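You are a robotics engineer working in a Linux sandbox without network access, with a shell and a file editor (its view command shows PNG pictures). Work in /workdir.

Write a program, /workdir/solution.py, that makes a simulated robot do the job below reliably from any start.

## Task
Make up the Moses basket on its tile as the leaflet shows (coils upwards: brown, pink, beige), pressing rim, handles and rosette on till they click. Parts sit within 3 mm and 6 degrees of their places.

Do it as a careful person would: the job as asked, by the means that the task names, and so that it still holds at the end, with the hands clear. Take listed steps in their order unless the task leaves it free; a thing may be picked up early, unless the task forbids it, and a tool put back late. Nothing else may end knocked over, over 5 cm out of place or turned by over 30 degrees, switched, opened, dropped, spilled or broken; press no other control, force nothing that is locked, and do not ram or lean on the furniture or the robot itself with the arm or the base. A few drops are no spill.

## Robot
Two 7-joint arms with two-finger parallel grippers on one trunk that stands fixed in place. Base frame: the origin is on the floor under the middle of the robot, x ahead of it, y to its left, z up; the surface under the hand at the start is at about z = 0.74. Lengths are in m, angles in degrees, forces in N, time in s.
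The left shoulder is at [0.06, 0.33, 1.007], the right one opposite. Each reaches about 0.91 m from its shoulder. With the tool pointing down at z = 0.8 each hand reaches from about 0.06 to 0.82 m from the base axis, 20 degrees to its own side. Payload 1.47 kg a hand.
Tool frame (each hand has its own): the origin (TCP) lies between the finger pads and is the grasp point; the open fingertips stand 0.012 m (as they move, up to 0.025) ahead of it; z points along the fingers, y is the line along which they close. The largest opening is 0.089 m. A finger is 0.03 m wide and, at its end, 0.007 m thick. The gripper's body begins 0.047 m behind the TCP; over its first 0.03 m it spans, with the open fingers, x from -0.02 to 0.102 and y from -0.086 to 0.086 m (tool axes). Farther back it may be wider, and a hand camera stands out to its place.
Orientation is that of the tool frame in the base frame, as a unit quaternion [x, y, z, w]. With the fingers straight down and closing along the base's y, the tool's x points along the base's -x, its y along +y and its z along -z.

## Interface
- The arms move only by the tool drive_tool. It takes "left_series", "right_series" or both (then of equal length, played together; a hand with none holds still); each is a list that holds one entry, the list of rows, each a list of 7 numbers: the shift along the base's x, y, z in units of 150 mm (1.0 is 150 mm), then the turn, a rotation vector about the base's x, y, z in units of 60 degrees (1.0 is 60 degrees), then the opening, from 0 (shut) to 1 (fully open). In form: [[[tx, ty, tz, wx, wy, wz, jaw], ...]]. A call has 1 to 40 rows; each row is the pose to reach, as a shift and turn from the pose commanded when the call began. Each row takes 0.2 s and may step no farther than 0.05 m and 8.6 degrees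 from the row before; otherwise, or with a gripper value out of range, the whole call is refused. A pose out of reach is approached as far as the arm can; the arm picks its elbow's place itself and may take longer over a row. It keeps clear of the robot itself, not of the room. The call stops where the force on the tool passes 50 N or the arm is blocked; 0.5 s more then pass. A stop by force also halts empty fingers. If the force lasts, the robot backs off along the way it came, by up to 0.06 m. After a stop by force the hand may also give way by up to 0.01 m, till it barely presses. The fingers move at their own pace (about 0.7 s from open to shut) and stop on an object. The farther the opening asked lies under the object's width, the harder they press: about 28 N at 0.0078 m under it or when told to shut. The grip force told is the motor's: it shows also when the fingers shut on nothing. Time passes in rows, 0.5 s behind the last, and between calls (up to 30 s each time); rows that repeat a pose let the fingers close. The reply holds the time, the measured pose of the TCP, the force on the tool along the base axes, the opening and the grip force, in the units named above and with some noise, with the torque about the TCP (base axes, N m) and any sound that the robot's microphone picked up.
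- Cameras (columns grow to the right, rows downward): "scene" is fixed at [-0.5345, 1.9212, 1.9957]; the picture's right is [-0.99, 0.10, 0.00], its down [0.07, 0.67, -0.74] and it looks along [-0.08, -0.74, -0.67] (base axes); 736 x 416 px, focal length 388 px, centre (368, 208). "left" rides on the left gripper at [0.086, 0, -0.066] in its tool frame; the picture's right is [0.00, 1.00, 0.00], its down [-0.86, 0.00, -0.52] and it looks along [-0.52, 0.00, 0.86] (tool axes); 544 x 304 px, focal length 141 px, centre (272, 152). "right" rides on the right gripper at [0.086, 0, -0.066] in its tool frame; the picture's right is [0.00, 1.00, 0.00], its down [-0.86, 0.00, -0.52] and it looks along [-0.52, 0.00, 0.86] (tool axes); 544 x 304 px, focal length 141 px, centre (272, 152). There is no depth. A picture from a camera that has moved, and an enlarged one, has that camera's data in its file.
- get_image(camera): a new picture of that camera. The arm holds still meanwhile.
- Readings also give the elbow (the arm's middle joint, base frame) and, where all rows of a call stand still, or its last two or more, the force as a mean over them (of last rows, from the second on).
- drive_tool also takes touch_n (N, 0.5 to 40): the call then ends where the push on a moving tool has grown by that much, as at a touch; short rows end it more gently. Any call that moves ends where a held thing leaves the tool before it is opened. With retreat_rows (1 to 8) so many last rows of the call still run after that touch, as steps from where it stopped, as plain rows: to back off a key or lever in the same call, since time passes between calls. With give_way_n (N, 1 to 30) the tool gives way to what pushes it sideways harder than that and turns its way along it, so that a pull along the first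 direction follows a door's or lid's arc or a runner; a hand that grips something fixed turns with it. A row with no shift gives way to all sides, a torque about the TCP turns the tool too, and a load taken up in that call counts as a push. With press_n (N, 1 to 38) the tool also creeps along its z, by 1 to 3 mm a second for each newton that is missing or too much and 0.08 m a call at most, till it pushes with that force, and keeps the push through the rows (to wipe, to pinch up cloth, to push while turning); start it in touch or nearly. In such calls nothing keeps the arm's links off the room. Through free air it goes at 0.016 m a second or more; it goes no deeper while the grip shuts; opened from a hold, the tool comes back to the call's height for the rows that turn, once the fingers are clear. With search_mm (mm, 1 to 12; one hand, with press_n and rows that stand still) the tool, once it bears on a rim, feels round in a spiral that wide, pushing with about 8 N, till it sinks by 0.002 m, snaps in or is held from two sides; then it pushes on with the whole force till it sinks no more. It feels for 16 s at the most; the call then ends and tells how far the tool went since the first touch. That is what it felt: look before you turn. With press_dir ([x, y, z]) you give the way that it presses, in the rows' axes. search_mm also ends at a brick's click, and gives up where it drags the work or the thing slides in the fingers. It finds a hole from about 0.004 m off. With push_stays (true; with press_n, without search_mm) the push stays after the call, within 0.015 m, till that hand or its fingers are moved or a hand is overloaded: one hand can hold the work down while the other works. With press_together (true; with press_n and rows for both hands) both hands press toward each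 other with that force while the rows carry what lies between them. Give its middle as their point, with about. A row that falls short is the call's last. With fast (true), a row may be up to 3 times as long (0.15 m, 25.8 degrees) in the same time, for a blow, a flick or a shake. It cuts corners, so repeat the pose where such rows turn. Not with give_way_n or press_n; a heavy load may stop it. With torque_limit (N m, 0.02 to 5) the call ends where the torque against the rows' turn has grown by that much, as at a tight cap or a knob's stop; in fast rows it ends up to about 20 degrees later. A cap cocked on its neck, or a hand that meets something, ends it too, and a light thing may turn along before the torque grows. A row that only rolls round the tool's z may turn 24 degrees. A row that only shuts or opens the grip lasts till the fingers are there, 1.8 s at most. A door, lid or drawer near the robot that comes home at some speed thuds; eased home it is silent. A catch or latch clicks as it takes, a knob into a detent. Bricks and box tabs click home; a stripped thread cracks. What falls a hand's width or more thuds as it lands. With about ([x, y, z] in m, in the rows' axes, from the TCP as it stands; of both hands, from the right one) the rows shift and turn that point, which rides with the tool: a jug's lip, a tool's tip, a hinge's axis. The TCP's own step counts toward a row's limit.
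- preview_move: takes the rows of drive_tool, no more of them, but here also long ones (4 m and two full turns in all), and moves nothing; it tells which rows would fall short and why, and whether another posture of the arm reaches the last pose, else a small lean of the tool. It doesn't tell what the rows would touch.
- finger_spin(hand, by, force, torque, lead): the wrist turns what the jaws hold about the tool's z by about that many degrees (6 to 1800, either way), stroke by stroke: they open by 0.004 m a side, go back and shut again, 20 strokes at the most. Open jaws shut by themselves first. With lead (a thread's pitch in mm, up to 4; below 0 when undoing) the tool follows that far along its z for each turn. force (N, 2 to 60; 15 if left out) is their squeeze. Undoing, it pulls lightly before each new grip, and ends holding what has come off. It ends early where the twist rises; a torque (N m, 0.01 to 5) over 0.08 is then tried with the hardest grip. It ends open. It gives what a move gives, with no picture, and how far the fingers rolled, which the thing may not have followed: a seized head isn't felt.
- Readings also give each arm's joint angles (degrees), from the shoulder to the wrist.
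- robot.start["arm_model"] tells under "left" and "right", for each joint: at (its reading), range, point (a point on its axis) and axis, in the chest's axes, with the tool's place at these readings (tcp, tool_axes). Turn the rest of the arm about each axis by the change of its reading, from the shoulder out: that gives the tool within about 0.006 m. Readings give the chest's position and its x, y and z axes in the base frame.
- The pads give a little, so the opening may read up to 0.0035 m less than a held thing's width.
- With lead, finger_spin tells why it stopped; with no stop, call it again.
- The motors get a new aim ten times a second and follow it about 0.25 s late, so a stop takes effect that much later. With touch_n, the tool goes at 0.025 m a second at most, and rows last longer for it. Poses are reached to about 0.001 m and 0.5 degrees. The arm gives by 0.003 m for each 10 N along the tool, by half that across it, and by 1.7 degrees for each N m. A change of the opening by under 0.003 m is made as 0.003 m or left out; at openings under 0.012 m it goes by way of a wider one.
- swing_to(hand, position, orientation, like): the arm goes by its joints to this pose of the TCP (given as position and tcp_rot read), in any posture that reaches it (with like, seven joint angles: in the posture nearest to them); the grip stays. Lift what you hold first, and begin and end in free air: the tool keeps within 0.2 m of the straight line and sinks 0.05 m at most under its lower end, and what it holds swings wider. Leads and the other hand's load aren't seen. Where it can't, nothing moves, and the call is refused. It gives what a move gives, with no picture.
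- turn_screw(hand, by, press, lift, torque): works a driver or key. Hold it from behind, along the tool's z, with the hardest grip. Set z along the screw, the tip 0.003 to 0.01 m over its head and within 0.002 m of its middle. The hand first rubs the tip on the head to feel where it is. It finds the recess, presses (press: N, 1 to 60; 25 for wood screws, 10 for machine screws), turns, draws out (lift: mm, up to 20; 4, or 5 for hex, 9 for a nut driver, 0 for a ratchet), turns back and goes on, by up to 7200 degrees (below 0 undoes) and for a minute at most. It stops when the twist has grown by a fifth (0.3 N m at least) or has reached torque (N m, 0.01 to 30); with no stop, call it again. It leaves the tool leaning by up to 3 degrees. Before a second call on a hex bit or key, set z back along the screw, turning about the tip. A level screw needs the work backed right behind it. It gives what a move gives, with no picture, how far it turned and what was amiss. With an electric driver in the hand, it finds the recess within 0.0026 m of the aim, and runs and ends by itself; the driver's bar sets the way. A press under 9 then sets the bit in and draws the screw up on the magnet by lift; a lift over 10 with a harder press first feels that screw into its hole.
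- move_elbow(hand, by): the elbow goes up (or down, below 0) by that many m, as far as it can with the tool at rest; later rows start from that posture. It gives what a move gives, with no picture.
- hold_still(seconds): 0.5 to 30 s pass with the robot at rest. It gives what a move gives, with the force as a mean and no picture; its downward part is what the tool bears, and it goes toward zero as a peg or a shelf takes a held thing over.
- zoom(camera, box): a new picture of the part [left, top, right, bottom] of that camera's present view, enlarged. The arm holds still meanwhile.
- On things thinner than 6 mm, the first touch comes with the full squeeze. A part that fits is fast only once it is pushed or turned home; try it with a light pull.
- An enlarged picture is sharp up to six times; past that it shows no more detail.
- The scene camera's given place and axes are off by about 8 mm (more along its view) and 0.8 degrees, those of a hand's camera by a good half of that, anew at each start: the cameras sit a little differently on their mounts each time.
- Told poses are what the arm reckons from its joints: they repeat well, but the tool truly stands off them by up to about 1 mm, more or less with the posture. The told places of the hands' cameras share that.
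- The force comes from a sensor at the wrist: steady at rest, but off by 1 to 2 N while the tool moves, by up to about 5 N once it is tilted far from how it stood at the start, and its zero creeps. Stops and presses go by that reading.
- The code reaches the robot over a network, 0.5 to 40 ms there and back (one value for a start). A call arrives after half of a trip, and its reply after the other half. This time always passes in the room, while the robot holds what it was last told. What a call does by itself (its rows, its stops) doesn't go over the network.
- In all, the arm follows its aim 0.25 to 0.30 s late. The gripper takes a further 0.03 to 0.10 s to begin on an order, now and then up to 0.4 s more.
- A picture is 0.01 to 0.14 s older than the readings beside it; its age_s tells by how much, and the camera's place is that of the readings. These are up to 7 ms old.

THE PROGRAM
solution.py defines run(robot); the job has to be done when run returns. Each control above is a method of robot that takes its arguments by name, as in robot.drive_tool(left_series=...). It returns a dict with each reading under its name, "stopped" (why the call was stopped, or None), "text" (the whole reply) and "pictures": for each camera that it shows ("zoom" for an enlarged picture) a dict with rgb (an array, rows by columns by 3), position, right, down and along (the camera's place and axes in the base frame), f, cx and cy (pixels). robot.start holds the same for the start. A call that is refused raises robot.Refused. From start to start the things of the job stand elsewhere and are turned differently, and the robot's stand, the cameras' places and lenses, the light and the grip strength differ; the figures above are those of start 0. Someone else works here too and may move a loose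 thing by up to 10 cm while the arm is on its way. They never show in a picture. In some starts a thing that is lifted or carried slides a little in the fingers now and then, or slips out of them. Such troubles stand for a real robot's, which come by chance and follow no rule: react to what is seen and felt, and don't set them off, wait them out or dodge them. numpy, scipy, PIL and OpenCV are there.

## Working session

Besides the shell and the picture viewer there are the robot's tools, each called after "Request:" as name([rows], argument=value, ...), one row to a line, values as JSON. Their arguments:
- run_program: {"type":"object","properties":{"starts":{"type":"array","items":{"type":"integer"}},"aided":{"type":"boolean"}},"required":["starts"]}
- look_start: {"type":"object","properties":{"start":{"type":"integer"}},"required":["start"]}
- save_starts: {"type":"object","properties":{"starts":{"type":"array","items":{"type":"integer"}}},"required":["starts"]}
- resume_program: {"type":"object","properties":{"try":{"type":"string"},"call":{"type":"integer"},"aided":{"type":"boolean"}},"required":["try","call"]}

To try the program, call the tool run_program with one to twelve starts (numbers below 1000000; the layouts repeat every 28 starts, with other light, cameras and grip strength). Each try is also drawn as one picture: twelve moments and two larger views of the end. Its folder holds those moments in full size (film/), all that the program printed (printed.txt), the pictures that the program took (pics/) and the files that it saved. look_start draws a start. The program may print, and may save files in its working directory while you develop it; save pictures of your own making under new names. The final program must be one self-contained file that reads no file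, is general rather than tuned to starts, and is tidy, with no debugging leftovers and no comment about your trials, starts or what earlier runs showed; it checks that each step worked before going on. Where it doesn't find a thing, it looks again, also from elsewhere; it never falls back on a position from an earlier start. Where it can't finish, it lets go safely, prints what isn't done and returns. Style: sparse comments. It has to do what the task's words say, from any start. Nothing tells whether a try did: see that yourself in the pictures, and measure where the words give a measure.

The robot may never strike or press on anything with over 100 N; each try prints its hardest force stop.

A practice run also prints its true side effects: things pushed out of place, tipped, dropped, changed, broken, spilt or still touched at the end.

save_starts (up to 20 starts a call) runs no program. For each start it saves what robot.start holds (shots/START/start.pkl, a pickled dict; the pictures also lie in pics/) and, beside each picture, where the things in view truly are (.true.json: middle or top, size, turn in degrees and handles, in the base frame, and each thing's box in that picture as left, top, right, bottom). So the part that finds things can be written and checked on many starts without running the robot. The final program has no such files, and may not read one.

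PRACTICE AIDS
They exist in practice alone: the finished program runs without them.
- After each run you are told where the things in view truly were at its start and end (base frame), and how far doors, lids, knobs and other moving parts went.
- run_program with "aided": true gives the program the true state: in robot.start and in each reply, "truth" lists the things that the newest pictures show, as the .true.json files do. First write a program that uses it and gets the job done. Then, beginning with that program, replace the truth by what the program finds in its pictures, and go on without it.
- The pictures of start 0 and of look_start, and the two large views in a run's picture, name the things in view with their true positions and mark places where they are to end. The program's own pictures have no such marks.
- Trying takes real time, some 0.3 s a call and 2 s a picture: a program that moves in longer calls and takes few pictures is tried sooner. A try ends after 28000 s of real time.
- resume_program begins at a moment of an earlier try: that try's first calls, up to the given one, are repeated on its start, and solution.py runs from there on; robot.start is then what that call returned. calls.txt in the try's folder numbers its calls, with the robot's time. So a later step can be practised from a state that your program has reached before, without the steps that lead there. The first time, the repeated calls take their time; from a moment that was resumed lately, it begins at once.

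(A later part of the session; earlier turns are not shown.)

```bash
cd /workdir && cat mk.sh && wc -l src/*.py
```

```text
#!/bin/bash
cd /workdir; cat src/[a-z]*.py > solution.py
[ "$1" = final ] || cat x_trace.py >> solution.py
python -c "import ast;ast.parse(open('solution.py').read())"
    81 src/a_head.py
    28 src/b2_gripper.py
    62 src/b_kin.py
   124 src/c_shapes.py
   195 src/d_vision.py
   415 src/e_parts.py
   156 src/f_hand.py
    99 src/g_grips.py
   224 src/h_plan.py
   822 src/i_job.py
  2206 total
```

```bash
cd /workdir && cat src/i_job.py | head -520
```

```text
# ---------------------------------------------------------------- getting about and looking

HOLDING = 0.7
SIDES = [(270, 12, 0.2, -6), (180, -15, 0.22, -12), (90, 12, 0.2, -6), (180, 15, 0.2, -4), (20, 5, 0.2, -6)]
CLOSE_SIDES = [(270, 0, 0.15, 0), (180, -25, 0.16, -6), (90, 0, 0.15, 0), (180, 10, 0.15, 0)]
ABOVE = [(180, -31, 0.17, 0)]
TILE_SIDES = [(270, 0, 0.17, 0), (270, -10, 0.15, -20), (180, -25, 0.16, -6),
              (180, 0, 0.17, 0), (90, -15, 0.28, -16), (90, 0, 0.17, 0)]
STANCES = [np.eye(4), turn('x', 180)] + [turn('z', yaw) @ turn('y', 88) for yaw in range(0, 360, 30)]


def lose(part, why):
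    part.lost, part.placed = True, False
    return Trouble(f'the {part.name} {why}')


class Looker(Scene):
    def __init__(self, robot):
        super().__init__([Hand(robot, 'right'), Hand(robot, 'left')])
        self.rounds = 0

    def go(self, hand, target):
        for _ in range(2):
            path = self.route(hand, target)
            if path:
                done = hand.drive(path)
            else:
                hand.rise(0.95)
                done = hand.swing(hand.raised(target, 0.95)) and hand.line(target)
            self.check_hold(hand)
            if done:
                return
        raise Trouble(f'the {hand.side} arm did not get where it should')

    def park(self, hand):
        if gap(hand.aim, hand.home)[0] > 0.01:
            hand.rise(0.97)
            if not hand.swing(hand.home):
                self.go(hand, hand.home)

    def use(self, hand):
        for other in self.hands:
            if other is not hand:
                self.park(other)

    def check_hold(self, hand):
        if hand.load and (hand.squeeze < HOLDING / 2 or hand.opening < min(2 * MM, hand.grip.width / 2)):
            (part, held), hand.load = hand.load, None
            part.pose = hand.pose @ held
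            raise lose(part, 'slipped out')

    def overview(self):
        """Pictures of the whole bench, each time from other places."""
        aside = 0.03 * np.array([np.sin(2.4 * self.rounds), np.sin(1.3 * self.rounds)])
        self.rounds += 1
        pictures, rows = [], [0.38, 0.56, 0.73]
        for hand, columns in zip(self.hands[::-1], ((0.31,), (-0.41, -0.06))):
            self.use(hand)
            hand.rise(0.97)
            hand.asked = WIDEST
            hand.line(hand.aim)
            for y in columns:
                for x in rows:
                    point = np.r_[np.add((x, y), aside), 0.75]
                    if hand.swing(camera_view(point, 180, -15, 0.33, -16)):
                        hand.rest()
                        pictures.append((hand, hand.look(point, 0.31)))
                rows.reverse()
        return pictures

    def around(self, point, span, sides, hand=None):
        """Pictures of a point from several sides, each given as for camera_view."""
        hand = hand or min(self.hands, key=lambda h: np.linalg.norm(point - h.chain.shoulder))
        self.use(hand)
        hand.rise(0.87)
        hand.asked, pictures, things = WIDEST, [], self.things()
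        for yaw, pitch, distance, aside in sides:
            views = (camera_view(point, yaw + more, pitch + lean, distance, aside)
                     for lean in (0, 15, -15, -30, -45) for more in (0, 30, -30, 60, -60))
            view = next((T for T in views if self.fits(T, WIDEST, WIDEST, things, 0.015, 0.015) and hand.reaches(T)), None)
            if view is not None:
                self.go(hand, view)
                pictures.append(hand.look(point, span))
        return pictures

    def find_tile(self, pictures, board):
        """Of the white patches on the board, the one that has the tile's edges."""
        slab_, found = Part('tile', TILE, 'white', (0, 0, 0)), [(0.15, None)]
        for picture in pictures:
            for score, pose in spot(slab_, picture, Bench(board), 1):
                quality = fit(TILE, pose, [picture], (5, 5, 5, 0.01, 0.01, 5), (8, 5, 3, 2), only=('marble',))[1]
                found.append((score * quality, slab_.nearest(pose, board)))
        return max(found, key=lambda r: r[0])[1]

    def begin(self):
        """Finds the bench and the parts, and how the cameras sit on their mounts."""
        for _ in range(3):
            views = self.overview()
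            pictures = [picture for _, picture in views]
            board = find_board(pictures, 0.75)
            tile = None if board is None else self.find_tile(pictures, board)
            if tile is not None:
                self.bench = Bench(board, tile)
                if all(self.true_up(hand) for hand in self.hands):
                    break
        else:
            raise Trouble('the tile was not found')
        for hand, picture in views:
            picture.camera = shift(*hand.bias) @ picture.told @ hand.fix
        board = find_board(pictures, self.bench.tile[2, 3] + TILE.low[2])
        board = self.bench.board if board is None else board
        board = fit(BOARD, board, pictures, (5, 5, 0.01, 0.01, 0.01, 1), (8, 5, 3, 2), only=('green',))[0]
        self.bench = Bench(board, self.bench.tile)
        self.survey(pictures)

    def true_up(self, hand):
        """Calibrates a hand's camera on the tile, and feels how high the tile is."""
        first = hand is self.hands[0]
        pictures = self.around(self.bench.tile[:3, 3], 0.19, TILE_SIDES, hand)
        if len(pictures) < 3:
            return False
        hand.fix, tile, quality = calibrate(pictures, self.bench.tile, (5 if first else 0.5) * MM)
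        places = [tile @ shift(x, -0.03) @ down(180) for x in (0, -0.03, -0.055)]
        place = next((T for T in places if hand.reaches(lifted(T, 0.024), lifted(T, 0.08))), None)
        if quality > 0.6 and place is not None:
            hand.fix, tile, quality = calibrate(pictures, at_height(tile, self.feel(hand, place)), 0.1 * MM)
        if first:
            self.bench.tile = tile
        elif quality > 0.6:
            more = np.clip(self.bench.tile[:3, 3] - tile[:3, 3], -3 * MM, 3 * MM)
            hand.bias, hand.aim = hand.bias + more, shift(*more) @ hand.aim
            hand.rest()
        return quality > 0.6

    def feel(self, hand, place):
        """The height of a surface, by a touch with the fingertips."""
        hand.asked = 0.02
        above = lifted(place, fingertip(hand.asked) + 0.006)
        self.go(hand, lifted(above, 0.05))
        hand.line(above)
        if hand.line(lifted(above, -0.012), 0.5 * MM, touch_n=3, settle=0):
            raise Trouble('the tile was not felt')
        hand.rest()
        z = hand.pose[2, 3] - fingertip(hand.opening)
        hand.line(lifted(above, 0.06))
        return z

    def survey(self, pictures=None, but=None):
        """Finds the parts that are still loose."""
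        pictures = pictures or [picture for _, picture in self.overview()]
        known = [part for part in self.parts if part.placed or part is but]
        loose = [part for part in self.parts if part not in known]
        taken = [footprint(part.shape, part.pose) for part in known]
        for part, pose in zip(loose, sort_out(loose, pictures, self.bench, taken)):
            part.pose, part.lost = pose, pose is None

    def trace(self, part, pose, pictures, slack, reaches):
        """Fits a loose part's outline. A white one off the board shows faintly, and what shows counts double."""
        others = self.bodies(part)
        found = [fit(part.shape, pose, pictures, slack, reaches, others)]
        if part.shape is ROSETTE:
            return found[0][0], found[0][1] + 0.25 * pearl(found[0][0], pictures)
        if part.colour == 'white' and (self.bench.height(apply(pose, part.shape.points)) != self.bench.board[2, 3]).any():
            pose, quality = fit(part.shape, pose, [tinted(p, part, self.bench) for p in pictures], slack, reaches, others)
            found.append((pose, min(2 * quality, 0.6 + 0.2 * quality)))
        return max(found, key=lambda r: r[1])

    def refine(self, part, pose, pictures):
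        """Fits a loose part's outline, lying flat if that suits; gives the quality and the pose."""
        reaches = (4, 2.5, 1.5, 1, 0.8)
        best, quality = self.trace(part, pose, pictures, (3, 3, 1.5, 4, 4, 8), reaches)
        flat = self.bench.settle(part, best)
        if flat is not None:
            flat, other = self.trace(part, flat, pictures, (3, 3, 0.1, 0.2, 0.2, 8), reaches[1:])
            if other > quality - 0.12:
                best, quality = part.nearest(flat, best), max(quality, other)
        if part.shape is RIM:
            best = rim_way(best, pictures)
        return quality, best

    def spots(self, part, picture):
        """Where a picture shows something like a part lying flat, apart from the other parts."""
        others = [footprint(*body) for body in self.bodies(part)]
        return [pose for score, pose in spot(part, picture, self.bench, 4)
                if score > 0.35 and not any(overlap(footprint(part.shape, pose), area) for area in others)]

    def sight(self, hand, part):
        """Looks for a part about where it was last seen."""
        span = 2 * part.shape.radius + 0.06

        def tries():
            picture = hand.look(part.middle(), span)
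            tipped = part.askew(part.pose) > 35
            yield picture, [part.pose] + ([] if tipped else self.spots(part, picture)[:2])
            for pose in [] if tipped else self.spots(part, hand.look(part.middle(), 0.3)):
                yield hand.look(part.middle(pose), span), [pose]

        for picture, poses in tries():
            quality, pose = max((self.refine(part, T, [picture]) for T in poses), key=lambda r: r[0])
            if quality > 0.6:
                part.pose = part.nearest(pose, part.pose)
                return picture
        raise lose(part, 'is not where it was')

    def locate(self, part, pictures, near):
        """The pose that several pictures give a part that may have fallen anyhow near a point, or None."""
        poses = guesses(part, pictures, self.bench, self.bodies(part), near)
        poses += [pose for picture in pictures[:3] for pose in self.spots(part, picture)[:2]]
        if part.shape is ROSETTE:
            middles = [part.middle(self.trace(part, T, pictures, (4, 4, 4, 1, 1, 1), (4, 2))[0]) for T in poses[:1]]
            poses += [shift(*middle) @ stance @ shift(*-ROSETTE.middle) for middle in middles for stance in STANCES]
        poses = [pose for pose in poses if np.linalg.norm(part.middle(pose) - near) < 0.2]
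        found = [(None, 0.55)]
        if np.linalg.norm(near - self.bench.tile[:3, 3]) < 0.12:
            pose, quality = self.on_seat(part, pictures)
            found.append((pose, quality + (0.2 if part.name == 'pillow' else 0.1)))
            poses += [self.seat(part) @ shift(z=0.012) @ turn('y', lean) for lean in (20, -20)]
        for pose in poses:
            pose, quality = self.trace(part, pose, pictures, (4, 4, 4, 10, 10, 10), (4, 2.5, 1.5, 1))
            if self.bench.before_leaflet(part.middle(pose)) > 0.01:
                found.append((pose, quality - 0.04 * max(self.bench.sunk(part, pose) / MM - 2, 0)
                              - 0.04 * (35 < part.askew(pose) < 145)))
        pose = max(found, key=lambda r: r[1])[0]
        return rim_way(pose, pictures) if part.shape is RIM and pose is not None else pose

    def hunt(self, part, near):
        """Looks for a part from several sides round a point, and for a small one again from close by."""
        near = np.r_[near[:2], min(near[2], self.bench.tile[2, 3] + 0.015)]
        pictures = self.around(near, 0.26, SIDES)
        if len(pictures) < 2:
            return False
        if np.linalg.norm(near - self.bench.tile[:3, 3]) < 0.06:
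            self.check_tile(pictures)
        pose = self.locate(part, pictures, near)
        if pose is not None and part.shape.radius < 0.02:
            pictures = self.around(part.middle(pose), 0.09, CLOSE_SIDES)
            pose = self.locate(part, pictures, part.middle(pose)) if len(pictures) > 1 else pose
        if pose is None:
            return False
        part.pose, part.lost = part.nearest(pose, self.seat(part)), False
        part.placed = self.seated(part, pose)
        part.clicked &= part.placed
        if part.placed and not part.bedding:
            part.pose = self.seat(part)
        return True

    def on_seat(self, part, pictures):
        """Pose and quality of a part's outline, if it is taken to lie level at the height of its seat."""
        return fit(part.shape, self.seat(part), pictures, (2, 2, 0.02, 0.05, 0.05, 3), others=self.bodies(part),
                   only=('bead',) if part.shape is HOOD else None)

    def in_basket(self, part, pictures):
        """The same for bedding, measured against the basket in the last picture, which is taken from above."""
        for picture in pictures:
            motion = self.drift(picture)
            if motion is not None:
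                picture.camera = inv(motion) @ picture.camera
        pose = self.on_seat(part, pictures[-1:])[0]
        return pose, fit(part.shape, pose, pictures, (0.3, 0.3, 0.02, 0.05, 0.05, 0.5), others=self.bodies(part))[1]

    def seated(self, part, pose):
        """Whether a pose is that of the part's seat; bedding need only lie flat near it."""
        off = self.off_seat(part, pose)
        distance, angle = gap(off, np.eye(4))
        if part.bedding:
            return distance < 9 * MM and angle < 30 and tilt_of(off) < 6 and off[2, 3] < 3 * MM
        return distance < 3 * MM and angle < 6

    def find(self, part):
        """Looks for a lost part where it was, then all over the bench, then at the basket."""
        if part.pose is not None and self.hunt(part, part.middle()):
            return
        self.survey()
        if not (part.pose is not None and self.hunt(part, part.middle())
                or self.hunt(part, self.bench.tile[:3, 3])):
            raise lose(part, 'was not found')

    def carry_along(self, motion):
        self.bench.tile = motion @ self.bench.tile
        for part in self.parts:
            if part.placed:
                part.pose = motion @ part.pose

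    def basket(self):
        """What the next part goes on, as a shape and its pose, and the other parts that are built in."""
        built = self.built()
        if len(built) >= 5:
            return *joined(built[:5]), built[5:]
        return *(built[-1] if built else (TILE, self.bench.tile)), built[:-1]

    def drift(self, picture, others=()):
        """How a picture shows the basket moved, or None if it does not show it."""
        shape, pose, rest = self.basket()
        seen, quality = fit(shape, pose, [picture], (2, 2, 0.01, 0.01, 0.01, 2), others=[*others, *rest],
                            only=('marble',) if shape is TILE else None)
        return seen @ inv(pose) if quality > 0.45 else None

    def follow(self, hand):
        """Measures the basket anew with this hand's camera; tells whether it is there."""
        shape, pose, _ = self.basket()
        picture = hand.look(apply(pose, shape.middle), 0.22 if shape is TILE else 0.14)
        motion = self.drift(picture, [(hand.load[0].shape, hand.pose @ hand.load[1])] if hand.load else [])
        if motion is not None:
            self.carry_along(motion)
        return motion is not None

    def check_tile(self, pictures):
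        """Measures the tile anew, with the basket on it; tells whether it is there."""
        tile, quality = fit(TILE, self.bench.tile, pictures, (5, 5, 0.01, 0.01, 0.01, 5), (8, 4, 2, 1, 0.8),
                            self.built(), ('marble',))
        if quality > 0.6 and gap(tile, self.bench.tile)[0] + 0.001 * gap(tile, self.bench.tile)[1] > 2 * MM:
            self.carry_along(tile @ inv(self.bench.tile))
        return quality > 0.6

    def find_basket(self):
        """Looks for the tile where it was, else all over the bench, and sees whether the lining is still on it."""
        close = self.around(self.bench.tile[:3, 3], 0.2, SIDES[:3])
        if not self.check_tile(close):
            tile = self.find_tile([picture for _, picture in self.overview()], self.bench.board)
            if tile is not None:
                self.carry_along(at_height(tile, self.bench.tile[2, 3]) @ inv(self.bench.tile))
            close = self.around(self.bench.tile[:3, 3], 0.2, SIDES[:3])
            if not self.check_tile(close):
                raise Trouble('the tile was not found')
        if len(self.built()) == 1 and self.on_seat(self.parts[0], close)[1] < 0.4:
            lose(self.parts[0], 'has come off')


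# ---------------------------------------------------------------- the job

SEARCH = [(0, 0, 0)] + sorted(itertools.product((0, -0.7, 0.7, -1.4, 1.4), (0, 0.7, -0.7), (0, 1.5, -1.5)),
                              key=lambda offset: np.linalg.norm(np.divide(offset, (0.7, 0.5, 1.0))))[:21]
COAXING = [(0, 0), (3, 0), (6, 0), (3, 2), (3, -2), (9, 0), (-3, 0)]


class Job(Looker):
    def __init__(self, robot):
        super().__init__(robot)
        self.shaken, self.sure = False, False
        self.retaken, self.touched = [], []

    # ---- taking a part

    def approach(self, part):
        """Brings a hand over a part; gives the hand, the grip, whether it leads to the seat, and a picture."""
        for again in range(4):
            part.pose = lifted(part.pose, max(self.bench.sunk(part, part.pose), 0))
            way = self.plan(part)
            if way is None:
                self.push(part)
                raise lose(part, 'lay where it could not be gripped')
            hand, part.pose, grip, ready = way
            planned = part.pose @ grip.tool
            self.use(hand)
            hand.asked = WIDEST
            self.go(hand, self.view_above(hand, planned))
            picture = self.sight(hand, part)
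            tool = part.pose @ grip.tool
            distance, angle = gap(tool, planned)
            if (distance < 0.0015 and angle < 2) or (
                    (ready or again) and distance < 0.03 and angle < 25
                    and self.can_grip(hand, tool, grip, self.things(part), 1.5 * MM, -0.5 * MM)):
                return hand, grip, ready, picture
        raise lose(part, 'keeps moving')

    def take(self, part):
        """Grips and lifts a part; gives the hand and whether the part can be fitted in that grip."""
        hand, grip, ready, picture = self.approach(part)
        view, tool, hand.asked = hand.aim, part.pose @ grip.tool, grip.wide
        back = fingertip(grip.width) - apply(inv(grip.tool), part.shape.points)[:, 2].min() + 0.012
        back = min(back, 0.05)
        hand.line(tool @ shift(z=-back), 0.03)
        pictures = [picture, hand.look(part.middle(), 2 * part.shape.radius + 0.02)]
        quality, pose = self.refine(part, part.pose, pictures[1:])
        if quality < 0.45 or gap(pose, part.pose)[0] > 0.006 or gap(pose, part.pose)[1] > 20:
            hand.line(view)
            raise lose(part, 'has moved')
        part.pose = part.nearest(self.refine(part, pose, pictures)[1], part.pose)
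        tool = part.pose @ grip.tool
        hand.line(tool @ shift(z=0.006 - back), settle=0)
        try:
            self.reach_down(hand, part, grip)
            self.close(hand, part, grip)
        except Trouble:
            self.failed.append(tool)
            hand.line(hand.aim @ shift(z=-back), 0.01)
            self.survey(but=part)
            raise
        self.gauge(hand, (2, 0.5, 0.2, 1.5, 2, 3))
        hand.first_hold = hand.load[1]
        self.lift(hand)
        return hand, ready

    def lift(self, hand):
        """Lifts what has just been gripped. If it sticks it is rocked loose on its edges, or else let go again."""
        (part, held), start = hand.load, hand.aim
        points = apply(held, part.shape.points)
        for side in (1, -1) * 3:
            if hand.line(lifted(start, 0.015), 0.005, touch_n=5, settle=0):
                hand.line(lifted(start, 0.03), 0.01)
                return self.check_hold(hand)
            if 'force' not in str(hand.reply['stopped']):
                break
            self.note('STUCK', hand.force)
            edge = shift(*points[np.argmax(points[:, 2] + 0.2 * side * points[:, 1])] * (0, 1, 1))
            hand.drive([start @ edge @ turn('x', side * lean) @ inv(edge) for lean in (0, 2, 4, 6, 8, 10, 12, 12, 12)])
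            start = lifted(start, MM)
            hand.line(start)
        hand.line(start, 0.003, touch_n=2)
        self.let_go(hand)
        hand.line(lifted(start, 0.05), 0.01)
        raise lose(part, 'did not come up')

    def reach_down(self, hand, part, grip):
        """Brings the open fingers round a part. Near the bench they feel for it, which gives the part's height."""
        tool = part.pose @ grip.tool
        room, left = self.clearance(tool, grip.wide), self.clearance(tool, grip.width)
        if left > 0.005:
            hand.line(tool, 0.003, touch_n=5)
            error = hand.pose[2, 3] - tool[2, 3]
        else:
            hand.line(lifted(tool, 0.003 - room), 0.003, touch_n=4, settle=0)
            hand.line(lifted(tool, -0.003 - room), 0.6 * MM, touch_n=2)
            error = hand.pose[2, 3] - tool[2, 3] + room
        self.note('reach', round(error / MM, 1), 'left', round(left / MM, 1))
        if error > 0.0025 or np.linalg.norm((hand.pose - tool)[:2, 3]) > 0.004:
            raise Trouble(f'the fingers met something by the {part.name}')
        if left <= 0.005:
            error = max(error, -0.0015)
            part.pose = lifted(part.pose, error)
            hand.line(lifted(tool, error - min(left, 1.2 * MM if part.shape is HANDLE else 0)), 0.002)

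    def close(self, hand, part, grip):
        """Shuts the fingers lightly, since the lining and the rim give."""
        firm = 0.004 if part.shape in (HOOD, ROSETTE) else 0.002
        for under in (-0.0015, firm, firm + 0.0035):
            hand.jaws(grip.width - under)
            if hand.squeeze > HOLDING and under > 0:
                break
        if hand.squeeze < HOLDING or hand.opening > grip.width + 0.005 or hand.opening < MM:
            hand.jaws(grip.wide)
            raise Trouble(f'the fingers did not shut on the {part.name}')
        held = inv(hand.pose) @ part.pose
        held[1, 3] = inv(grip.tool)[1, 3]
        hand.load, hand.grip, hand.first_hold = (part, held), grip, held

    def gauge(self, hand, slack=(0.7, 0.5, 1.0, 0.7, 4, 1.5)):
        """Measures how the held part sits in the fingers, where it may have slid."""
        self.check_hold(hand)
        part, held = hand.load
        shape, others = part.shape, self.bodies()
        if shape in (LINING, RIM) and hand.grip.width > 0.04:
            shape = shape.squashed(min(1.0, hand.opening / hand.grip.width))
        picture = hand.look(part.middle(hand.pose @ held), 2 * shape.radius + 0.025)
        tool, pads = picture.tool, picture.tool @ shift(z=fingertip(hand.opening) - 0.004)
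        pose, quality = fit(shape, tool @ held, [picture], slack, others=others, axes=pads)
        wider = 3, 0.5, 4 * min(slack[2], 1), 1.5, 10, 4
        slid, better = fit(shape, pose, [picture], wider, (7, 4, 2.5, 1.5, 1, 0.8), others, axes=pads)
        if better > max(quality + 0.08, 0.65):
            pose, quality = slid, better
        if shape in (HOOD, HANDLE):
            sideways = 2, 0.5, 0.01, 0.01, 0.01, 3 if shape is HOOD else 1
            beads, good = fit(shape, pose, [picture], sideways, (2, 1.2, 0.8), others, ('bead',), pads)
            pose = beads if good > 0.6 else pose
        if quality > 0.3:
            hand.load = part, inv(tool) @ pose
        return picture

    def let_go(self, hand, spare=0.008):
        part, held = hand.load
        part.pose, hand.load, self.failed = hand.pose @ held, None, []
        hand.jaws(hand.opening + spare)

    def lay_down(self, hand):
        """Lays the held part where it can be taken better."""
        self.use(hand)
        self.gauge(hand)
        (part, held), things = hand.load, self.things()
        pose = self.better_place(hand, part, held, hand.grip, things)
        if pose is None:
            pose = self.better_place(hand, part, held, hand.grip, things, anywhere=True)
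        if pose is None:
            return self.put_back(hand)
        tool = pose @ inv(held)
        self.go(hand, lifted(tool, 0.014))
        hand.line(lifted(tool, -0.001), 0.001, touch_n=2)
        self.check_hold(hand)
        self.let_go(hand)
        part.pose = pose
        hand.line(hand.aim @ shift(z=-0.015), 0.005, settle=0)
        hand.line(lifted(hand.aim, 0.045), 0.02)

    def put_back(self, hand):
        """Sets the held part down on a free spot, turned anew and as nearly the right way up as the wrist allows."""
        (part, held), things = hand.load, self.things()
        self.rounds += 1
        pitch = righting(part, held, hand.opening)[1]
        tools = [down(100 * self.rounds + yaw, pitch + less) for less in (0, -5 * np.sign(pitch)) for yaw in range(0, 360, 30)]

        def places():
            for xy, T in itertools.product(self.free_spots(part, hand.pose[:2, 3], things)[:100], tools + [hand.aim]):
                T = shift(*xy - part.middle(T @ held)[:2]) @ T
                T = lifted(T, max(self.bench.sunk(part, T @ held), MM - self.clearance(T, hand.opening)))
                if hand.reaches(T, lifted(T, 0.06)) and self.fits(T, hand.opening, hand.opening + 0.008, things):
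                    yield T

        tool = next(places(), None)
        if tool is not None:
            self.go(hand, lifted(tool, 0.014))
        hand.line(at_height(hand.aim, self.bench.table), 0.002, touch_n=2)
        self.let_go(hand)
        hand.line(hand.aim @ shift(z=-0.015), 0.005, settle=0)
        hand.line(lifted(hand.aim, 0.045), 0.02)
        part.lost = True

    # ---- moving a part with shut fingers

    def fingers_down(self, hand, tool, depth=0.0, force=2.0):
        """Brings the shut fingers down to a pose and on by some depth; tells whether they met nothing."""
        self.use(hand)
```

```bash
cd /workdir && sed -n 520,830p src/i_job.py
```

```text
        self.use(hand)
        hand.asked = 0.0
        self.go(hand, lifted(tool, 0.03))
        return hand.line(hand.creep(lifted(tool, 0.005), 0.006) @ lifted(tool, -depth), MM, touch_n=force)

    def push(self, part):
        """Pushes a part to where it has more room."""
        self.failed, way = [], self.plan_push(part)
        if way:
            hand, tool, motion = way
            self.fingers_down(hand, tool)
            if hand.pose[2, 3] < tool[2, 3] + 2.5 * MM:
                hand.line(motion @ lifted(hand.aim, 0.5 * MM), 0.003, touch_n=6)
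                part.pose = motion @ part.pose
            hand.line(lifted(hand.aim, 0.05), 0.01)

    def wedged(self, part):
        """Whether a ring or the mattress has stuck on its way down the lining."""
        off, lowest = self.off_seat(part), apply(part.pose, part.shape.points)[:, 2].min() - self.bench.tile[2, 3]
        return (part in self.parts[1:6] and np.linalg.norm(off[:2, 3]) < 0.005 and gap(off, np.eye(4))[1] < 40
                and off[2, 3] > 0 and lowest < (LINING_TOP - 1.5) * MM)

    def tamp(self, part):
        """Pushes down the high end of a part that has stuck."""
        seat, top, off = self.seat(part), part.shape.high[2], self.off_seat(part)
        places = [(0.02, 0), (0.02, 180)] if part.bedding else [(0.06, 0), (0.06, 180), (0.038, 90), (0.038, -90)]
        rise, out, yaw = max((apply(off @ turn('z', yaw), (out, 0, 0))[2], out, yaw) for out, yaw in places)
        point = apply(seat @ turn('z', yaw), (out, 0, top + rise))
        starts = [fingers_at(point, yaw_of(seat) + yaw + about) for about in (180, 0)]
        way = self.stroke(starts, shift(z=-rise), self.things(part), 0.3 * MM)
        if way:
            self.fingers_down(*way, rise, 6.0 + 6 * self.touched.count(part))
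            way[0].line(lifted(way[1], 0.04), 0.01)
            self.inspect(way[0], part)

    def coax(self, part):
        """Draws the quilt or the pillow onto its seat with the fingertips pressed lightly on it."""
        seat, middle = self.seat(part), part.middle()
        way = part.middle(seat) - middle
        goal = middle + way + MM * way / max(np.linalg.norm(way), 1.5 * MM)
        motion = level(*goal[:2], 0, 1.4 * wrap(yaw_of(seat) - yaw_of(part.pose), 180)) @ shift(*-middle[:2])
        points = apply(part.pose, [(x * MM, y * MM, part.shape.high[2]) for x, y in COAXING])
        starts = [fingers_at(point, yaw_of(seat) + about) for point in points for about in (180, 0)]
        stroke = self.stroke(starts, motion, self.things(part), 0.0)
        if stroke:
            hand, tool = stroke
            if not self.fingers_down(hand, tool, 0.003):
                hand.line(lifted(hand.aim, -MM), settle=0)
                hand.drive(between(hand.aim, motion @ hand.aim, 0.002))
            hand.line(lifted(hand.aim, 0.004), 0.002, settle=0)
            hand.line(lifted(hand.aim, 0.045), 0.01)
            self.inspect(hand, part)

    # ---- passing a handle from hand to hand

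    def meeting(self, giver, taker):
        """Where one hand can hold out a handle, and the handle's pose there."""
        part, held = giver.load
        grip, things = fitting_grips(part)[0], self.things()
        for rise, x, y, yaw in itertools.product((0.06, 0.09, 0.13), (0.40, 0.44, 0.36), (0, 0.08, -0.08),
                                                 (0, 20, -20)):
            give = shift(x, y, self.bench.table + rise) @ down(yaw - 90 * giver.outward, 35)
            for pose in part.alike(give @ held):
                take = pose @ grip.tool
                if (giver.reaches(give) and taker.reaches(take, take @ shift(z=-0.08))
                        and self.fits(give, 0.028, 0.04, things, 0.01, 0.01)
                        and self.fits(take, 0.0, 0.02, things, 0.01, 0.01)):
                    return give, pose
        raise Trouble('there is no room to pass a handle over')

    def hand_over(self, giver):
        """Passes a handle, taken flat by its beads, to the other hand, which takes it by its arch."""
        taker = next(hand for hand in self.hands if hand is not giver)
        part = giver.load[0]
        grip = fitting_grips(part)[0]
        give, pose = self.meeting(giver, taker)
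        self.go(giver, give)
        taker.asked = 0.06
        self.go(taker, lifted(pose @ grip.tool @ shift(z=-0.08), 0.1))
        taker.line(pose @ grip.tool @ shift(z=-0.04))
        try:
            giver.rest()
            self.gauge(giver)
            pose = part.nearest(giver.pose @ giver.load[1], pose)
            picture = taker.look(part.middle(pose), 0.05)
            seen, quality = fit(HANDLE, pose, [picture], (1, 1, 1, 1, 1, 1), only=('brown',))
            part.pose = seen if quality > 0.7 else pose
            taker.asked, tool = grip.wide, part.pose @ grip.tool
            taker.line(tool @ shift(z=-0.022))
            taker.line(tool, 0.002, touch_n=3)
            self.close(taker, part, grip)
        except Trouble:
            taker.line(taker.aim @ shift(z=-0.04))
            self.park(taker)
            raise
        self.let_go(giver, 0.012)
        giver.line(giver.aim @ shift(z=-0.05), 0.02)
        self.park(giver)
        return taker

    # ---- fitting a part

    def fitting_pose(self, hand):
        """The tool's pose with the held part on its seat."""
        part, held = hand.load
        seat = self.seat(part)
        return min((T @ inv(held) for T in part.alike(seat)), key=lambda T: gap(T, seat @ down(180))[1])

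    def fit_on(self, hand):
        """Lowers the held part by sight. Where it meets a pin's tip, that tells its height and it tries close by."""
        part = hand.load[0]
        over = part.entry + (0.016 if part.bedding else 0.01 if part.pins else 0.007)
        self.go(hand, lifted(self.fitting_pose(hand), over + 0.007))
        hand.snapped, stops, slack = False, [], (0.7, 0.5, 1.0, 0.7, 4, 1.5)
        for x, y, yaw in SEARCH:
            hand.line(lifted(self.fitting_pose(hand), over), 0.005)
            picture = self.gauge(hand, slack)
            if not self.follow(hand) and not self.sure:
                self.shaken = True
                raise Trouble('the basket has moved')
            self.sight_pins(hand, picture)
            self.check_slide(hand)
            seat = self.seat(part)
            if self.lower(hand, seat @ level(x * MM, y * MM, 0, yaw) @ inv(seat) @ self.fitting_pose(hand)):
                return self.release(hand)
            stops.append(hand.pose[2, 3])
            error = (at_height(hand.pose, max(stops[-3:])) @ hand.load[1] - seat)[2, 3] - part.entry
            if error > -0.5 * MM or len(stops) > 2:
                hand.load, slack = (part, shift(z=error) @ hand.load[1]), (2, 0.5, 0.05, 0.7, 4, 1.5)
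            hand.line(lifted(hand.aim, 0.005), 0.002, settle=0)
        raise Trouble(f'the {part.name} does not go on')

    def sight_pins(self, hand, picture):
        """Measures the rim's pins that the held part goes on."""
        (part, held), rim = hand.load, self.parts[4]
        if part.pins:
            others = [body for body in self.built() if body[0] is not RIM] + [(part.shape, picture.tool @ held)]
            seen, quality = fit(part.pins, rim.pose, [picture], (1.5, 1.5, 0.01, 0.01, 0.01, 1), (2, 1.2, 0.8, 0.8), others)
            if quality > 0.7:
                self.carry_along(seen @ inv(rim.pose))

    def check_slide(self, hand):
        """A part that has slid in the fingers is taken anew, unless a touch can tell how far."""
        part, held = hand.load
        distance, angle = gap(held @ hand.grip.tool, np.eye(4))
        slid = part.bedding and gap(held, hand.first_hold)[0] > 1.5 * MM
        if (slid or angle > 15 or distance > 0.009) and self.retaken.count(part) < 2:
            self.retaken.append(part)
            raise Trouble(f'the {part.name} has slid in the fingers')

    def lower(self, hand, target):
        """Lowers the held part till it touches; tells whether it has gone on. A coil that tips is left to slide."""
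        part = hand.load[0]
        start, end = lifted(target, part.entry + 0.002), lifted(target, part.entry - 0.0055 if part.coil else -0.002)
        if part.bedding:
            end = at_height(target, self.bench.tile[2, 3] + (PIN_TOP + 1.5) * MM + fingertip(hand.opening))
            start = at_height(start, max(start[2, 3], end[2, 3] + MM))
        arrived = hand.line(hand.creep(start) @ end, MM, touch_n=2.0)
        self.check_hold(hand)
        if arrived and not part.bedding:
            self.gauge(hand, (0.5, 0.5, 4, 0.7, 4, 1.5))
        if arrived and part.coil and tilt_of(hand.pose @ hand.load[1]) < 1.5:
            hand.line(lifted(hand.aim, target[2, 3] - end[2, 3]), MM, touch_n=2.0)
        short = (hand.pose @ hand.load[1])[2, 3] - self.seat(part)[2, 3]
        self.note('short', round(short / MM, 1), 'of', round(part.entry / MM, 1), 'off',
                  (inv(self.seat(part)) @ hand.pose @ hand.load[1])[:2, 3] / MM)
        return short < part.entry - (0.004 if part.bedding else 0.0012 if part.coil else 0.0025) or arrived and part.bedding

    def release(self, hand):
        part = hand.load[0]
        if part.shape is HANDLE:
            hand.press()
        self.let_go(hand)
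        part.clicked, self.sure = hand.snapped, False
        part.pose = self.seat(part)
        hand.line(lifted(hand.aim, 0.045), 0.008)
        self.inspect(hand, part)

    def press_home(self, part):
        """Presses on a part till it clicks: on the rim's four middle pins, on the rosette, or holding a handle."""
        grip = {RIM: Grip(0, 13.2, 45), ROSETTE: Grip(0, 11.5, 0), HANDLE: fitting_grips(part)[0]}[part.shape]
        hand = min(self.fitters(part), key=lambda h: gap(h.aim, part.pose)[0])
        if gap(hand.aim, part.pose)[0] > 0.1:
            self.use(hand)
            self.go(hand, lifted(self.seat(part) @ grip.tool, 0.05))
            self.inspect(hand, part)
        tool = min((T @ grip.tool for T in part.alike(part.pose)), key=lambda T: gap(T, self.seat(part) @ grip.tool)[1])
        hand.asked, hand.snapped = grip.wide if part.shape is HANDLE else grip.width, False
        hand.line(lifted(tool, 0.025))
        if part.shape is HANDLE:
            hand.line(hand.creep(lifted(tool, 0.02), 0.004) @ tool, 0.002, touch_n=3)
            hand.jaws(0.0)
            hand.press()
            hand.jaws(grip.wide)
        elif not hand.line(hand.creep(lifted(tool, 0.005), 0.004) @ lifted(tool, -0.003), 0.0007, touch_n=3):
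            hand.press()
        part.clicked = hand.snapped
        hand.line(lifted(hand.aim, 0.04), 0.008)
        self.inspect(hand, part)

    def inspect(self, hand, part):
        """Checks that a part lies on its seat."""
        hand.jaws(WIDEST)
        part.placed = False
        if len(self.built()) >= 5:
            self.follow(hand)
        seat, span = self.seat(part), 2 * part.shape.radius + 0.025
        pictures = [hand.look(part.middle(seat), span)]
        if part.bedding:
            pictures += self.around(part.middle(seat), span, ABOVE, hand)
            pose, quality = self.in_basket(part, pictures)
        else:
            pose, quality = self.on_seat(part, pictures)
        free, better = fit(part.shape, pose, pictures, (3, 3, 5, 8, 8, 4), (5, 3, 2, 1.2, 0.8), self.bodies(part))
        self.note('seated', part.name, self.off_seat(part, pose)[:3, 3] / MM, np.degrees(rotvec(self.off_seat(part, pose))), quality, better)
        enough = 0.35 if part.bedding else 0.5 if part.shape in (HOOD, HANDLE, ROSETTE) else 0.6
        good = quality > enough and self.seated(part, pose) and (better < quality + 0.2 or self.seated(part, free))
        part.pose, part.placed = pose if good and part.bedding else seat, True
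        if not (good or part.clicked):
            raise lose(part, 'is not on its seat')

    def astray(self, part, share=0.5):
        """Whether the quilt or the pillow lies off its seat by over some share of what the leaflet allows."""
        if part not in self.parts[6:8] or not part.placed:
            return False
        distance, angle = gap(self.off_seat(part), np.eye(4))
        return distance > share * 3 * MM or angle > share * 6

    def audit(self):
        """Looks whether all that stands on the rim is still there."""
        pictures = self.around(self.parts[4].middle(), 0.13, CLOSE_SIDES[:3])
        for part in self.parts[8:]:
            pose, quality = self.on_seat(part, pictures)
            self.note('audit', part.name, self.off_seat(part, pose)[:3, 3] / MM, quality)
            if quality < 0.4 or not self.seated(part, pose):
                lose(part, 'has come off')

    def note(self, *words):
        pass

    def empty_hands(self):
        for hand in self.hands:
            if hand.load:
                self.lay_down(hand)

    def step(self):
        """Does the next thing that the leaflet's first unfinished part needs."""
        self.empty_hands()
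        if self.shaken:
            self.find_basket()
            self.shaken, self.sure = False, True
        part = self.unfinished()[0]
        if part.lost:
            self.find(part)
        if self.astray(part) and self.touched.count(part) < 3:
            self.touched.append(part)
            self.coax(part)
        elif part.placed:
            if part.click and not part.clicked:
                self.press_home(part)
        elif self.wedged(part) and self.touched.count(part) < 4:
            self.touched.append(part)
            self.tamp(part)
        else:
            hand, ready = self.take(part)
            if ready:
                self.fit_on(self.hand_over(hand) if hand.grip is PASSING_GRIP else hand)

    def unfinished(self):
        return [part for part in self.parts if not part.placed or part.click and not part.clicked
                or self.astray(part) and self.touched.count(part) < 3]

    def work(self):
        tries, why = {part: 0 for part in self.parts}, 'it would not go'
        while self.unfinished():
            part = self.unfinished()[0]
            tries[part] += 1
            if tries[part] > 24:
                raise Trouble(why)
            try:
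                self.step()
                if not self.unfinished():
                    self.audit()
            except Trouble as trouble:
                why = trouble
                self.note('TROUBLE', trouble)


def run(robot):
    job = Job(robot)
    try:
        job.begin()
        job.work()
        for part in job.parts:
            if job.astray(part, 1.0):
                print(f'Not done: the {part.name} lies off its place')
    except Trouble as trouble:
        print('Not done:', ', '.join(part.name for part in job.unfinished()), '-', trouble)
    for step in [job.empty_hands] + [lambda hand=hand: job.park(hand) for hand in job.hands]:
        try:
            step()
        except Trouble as trouble:
            print('While clearing away,', trouble)
```

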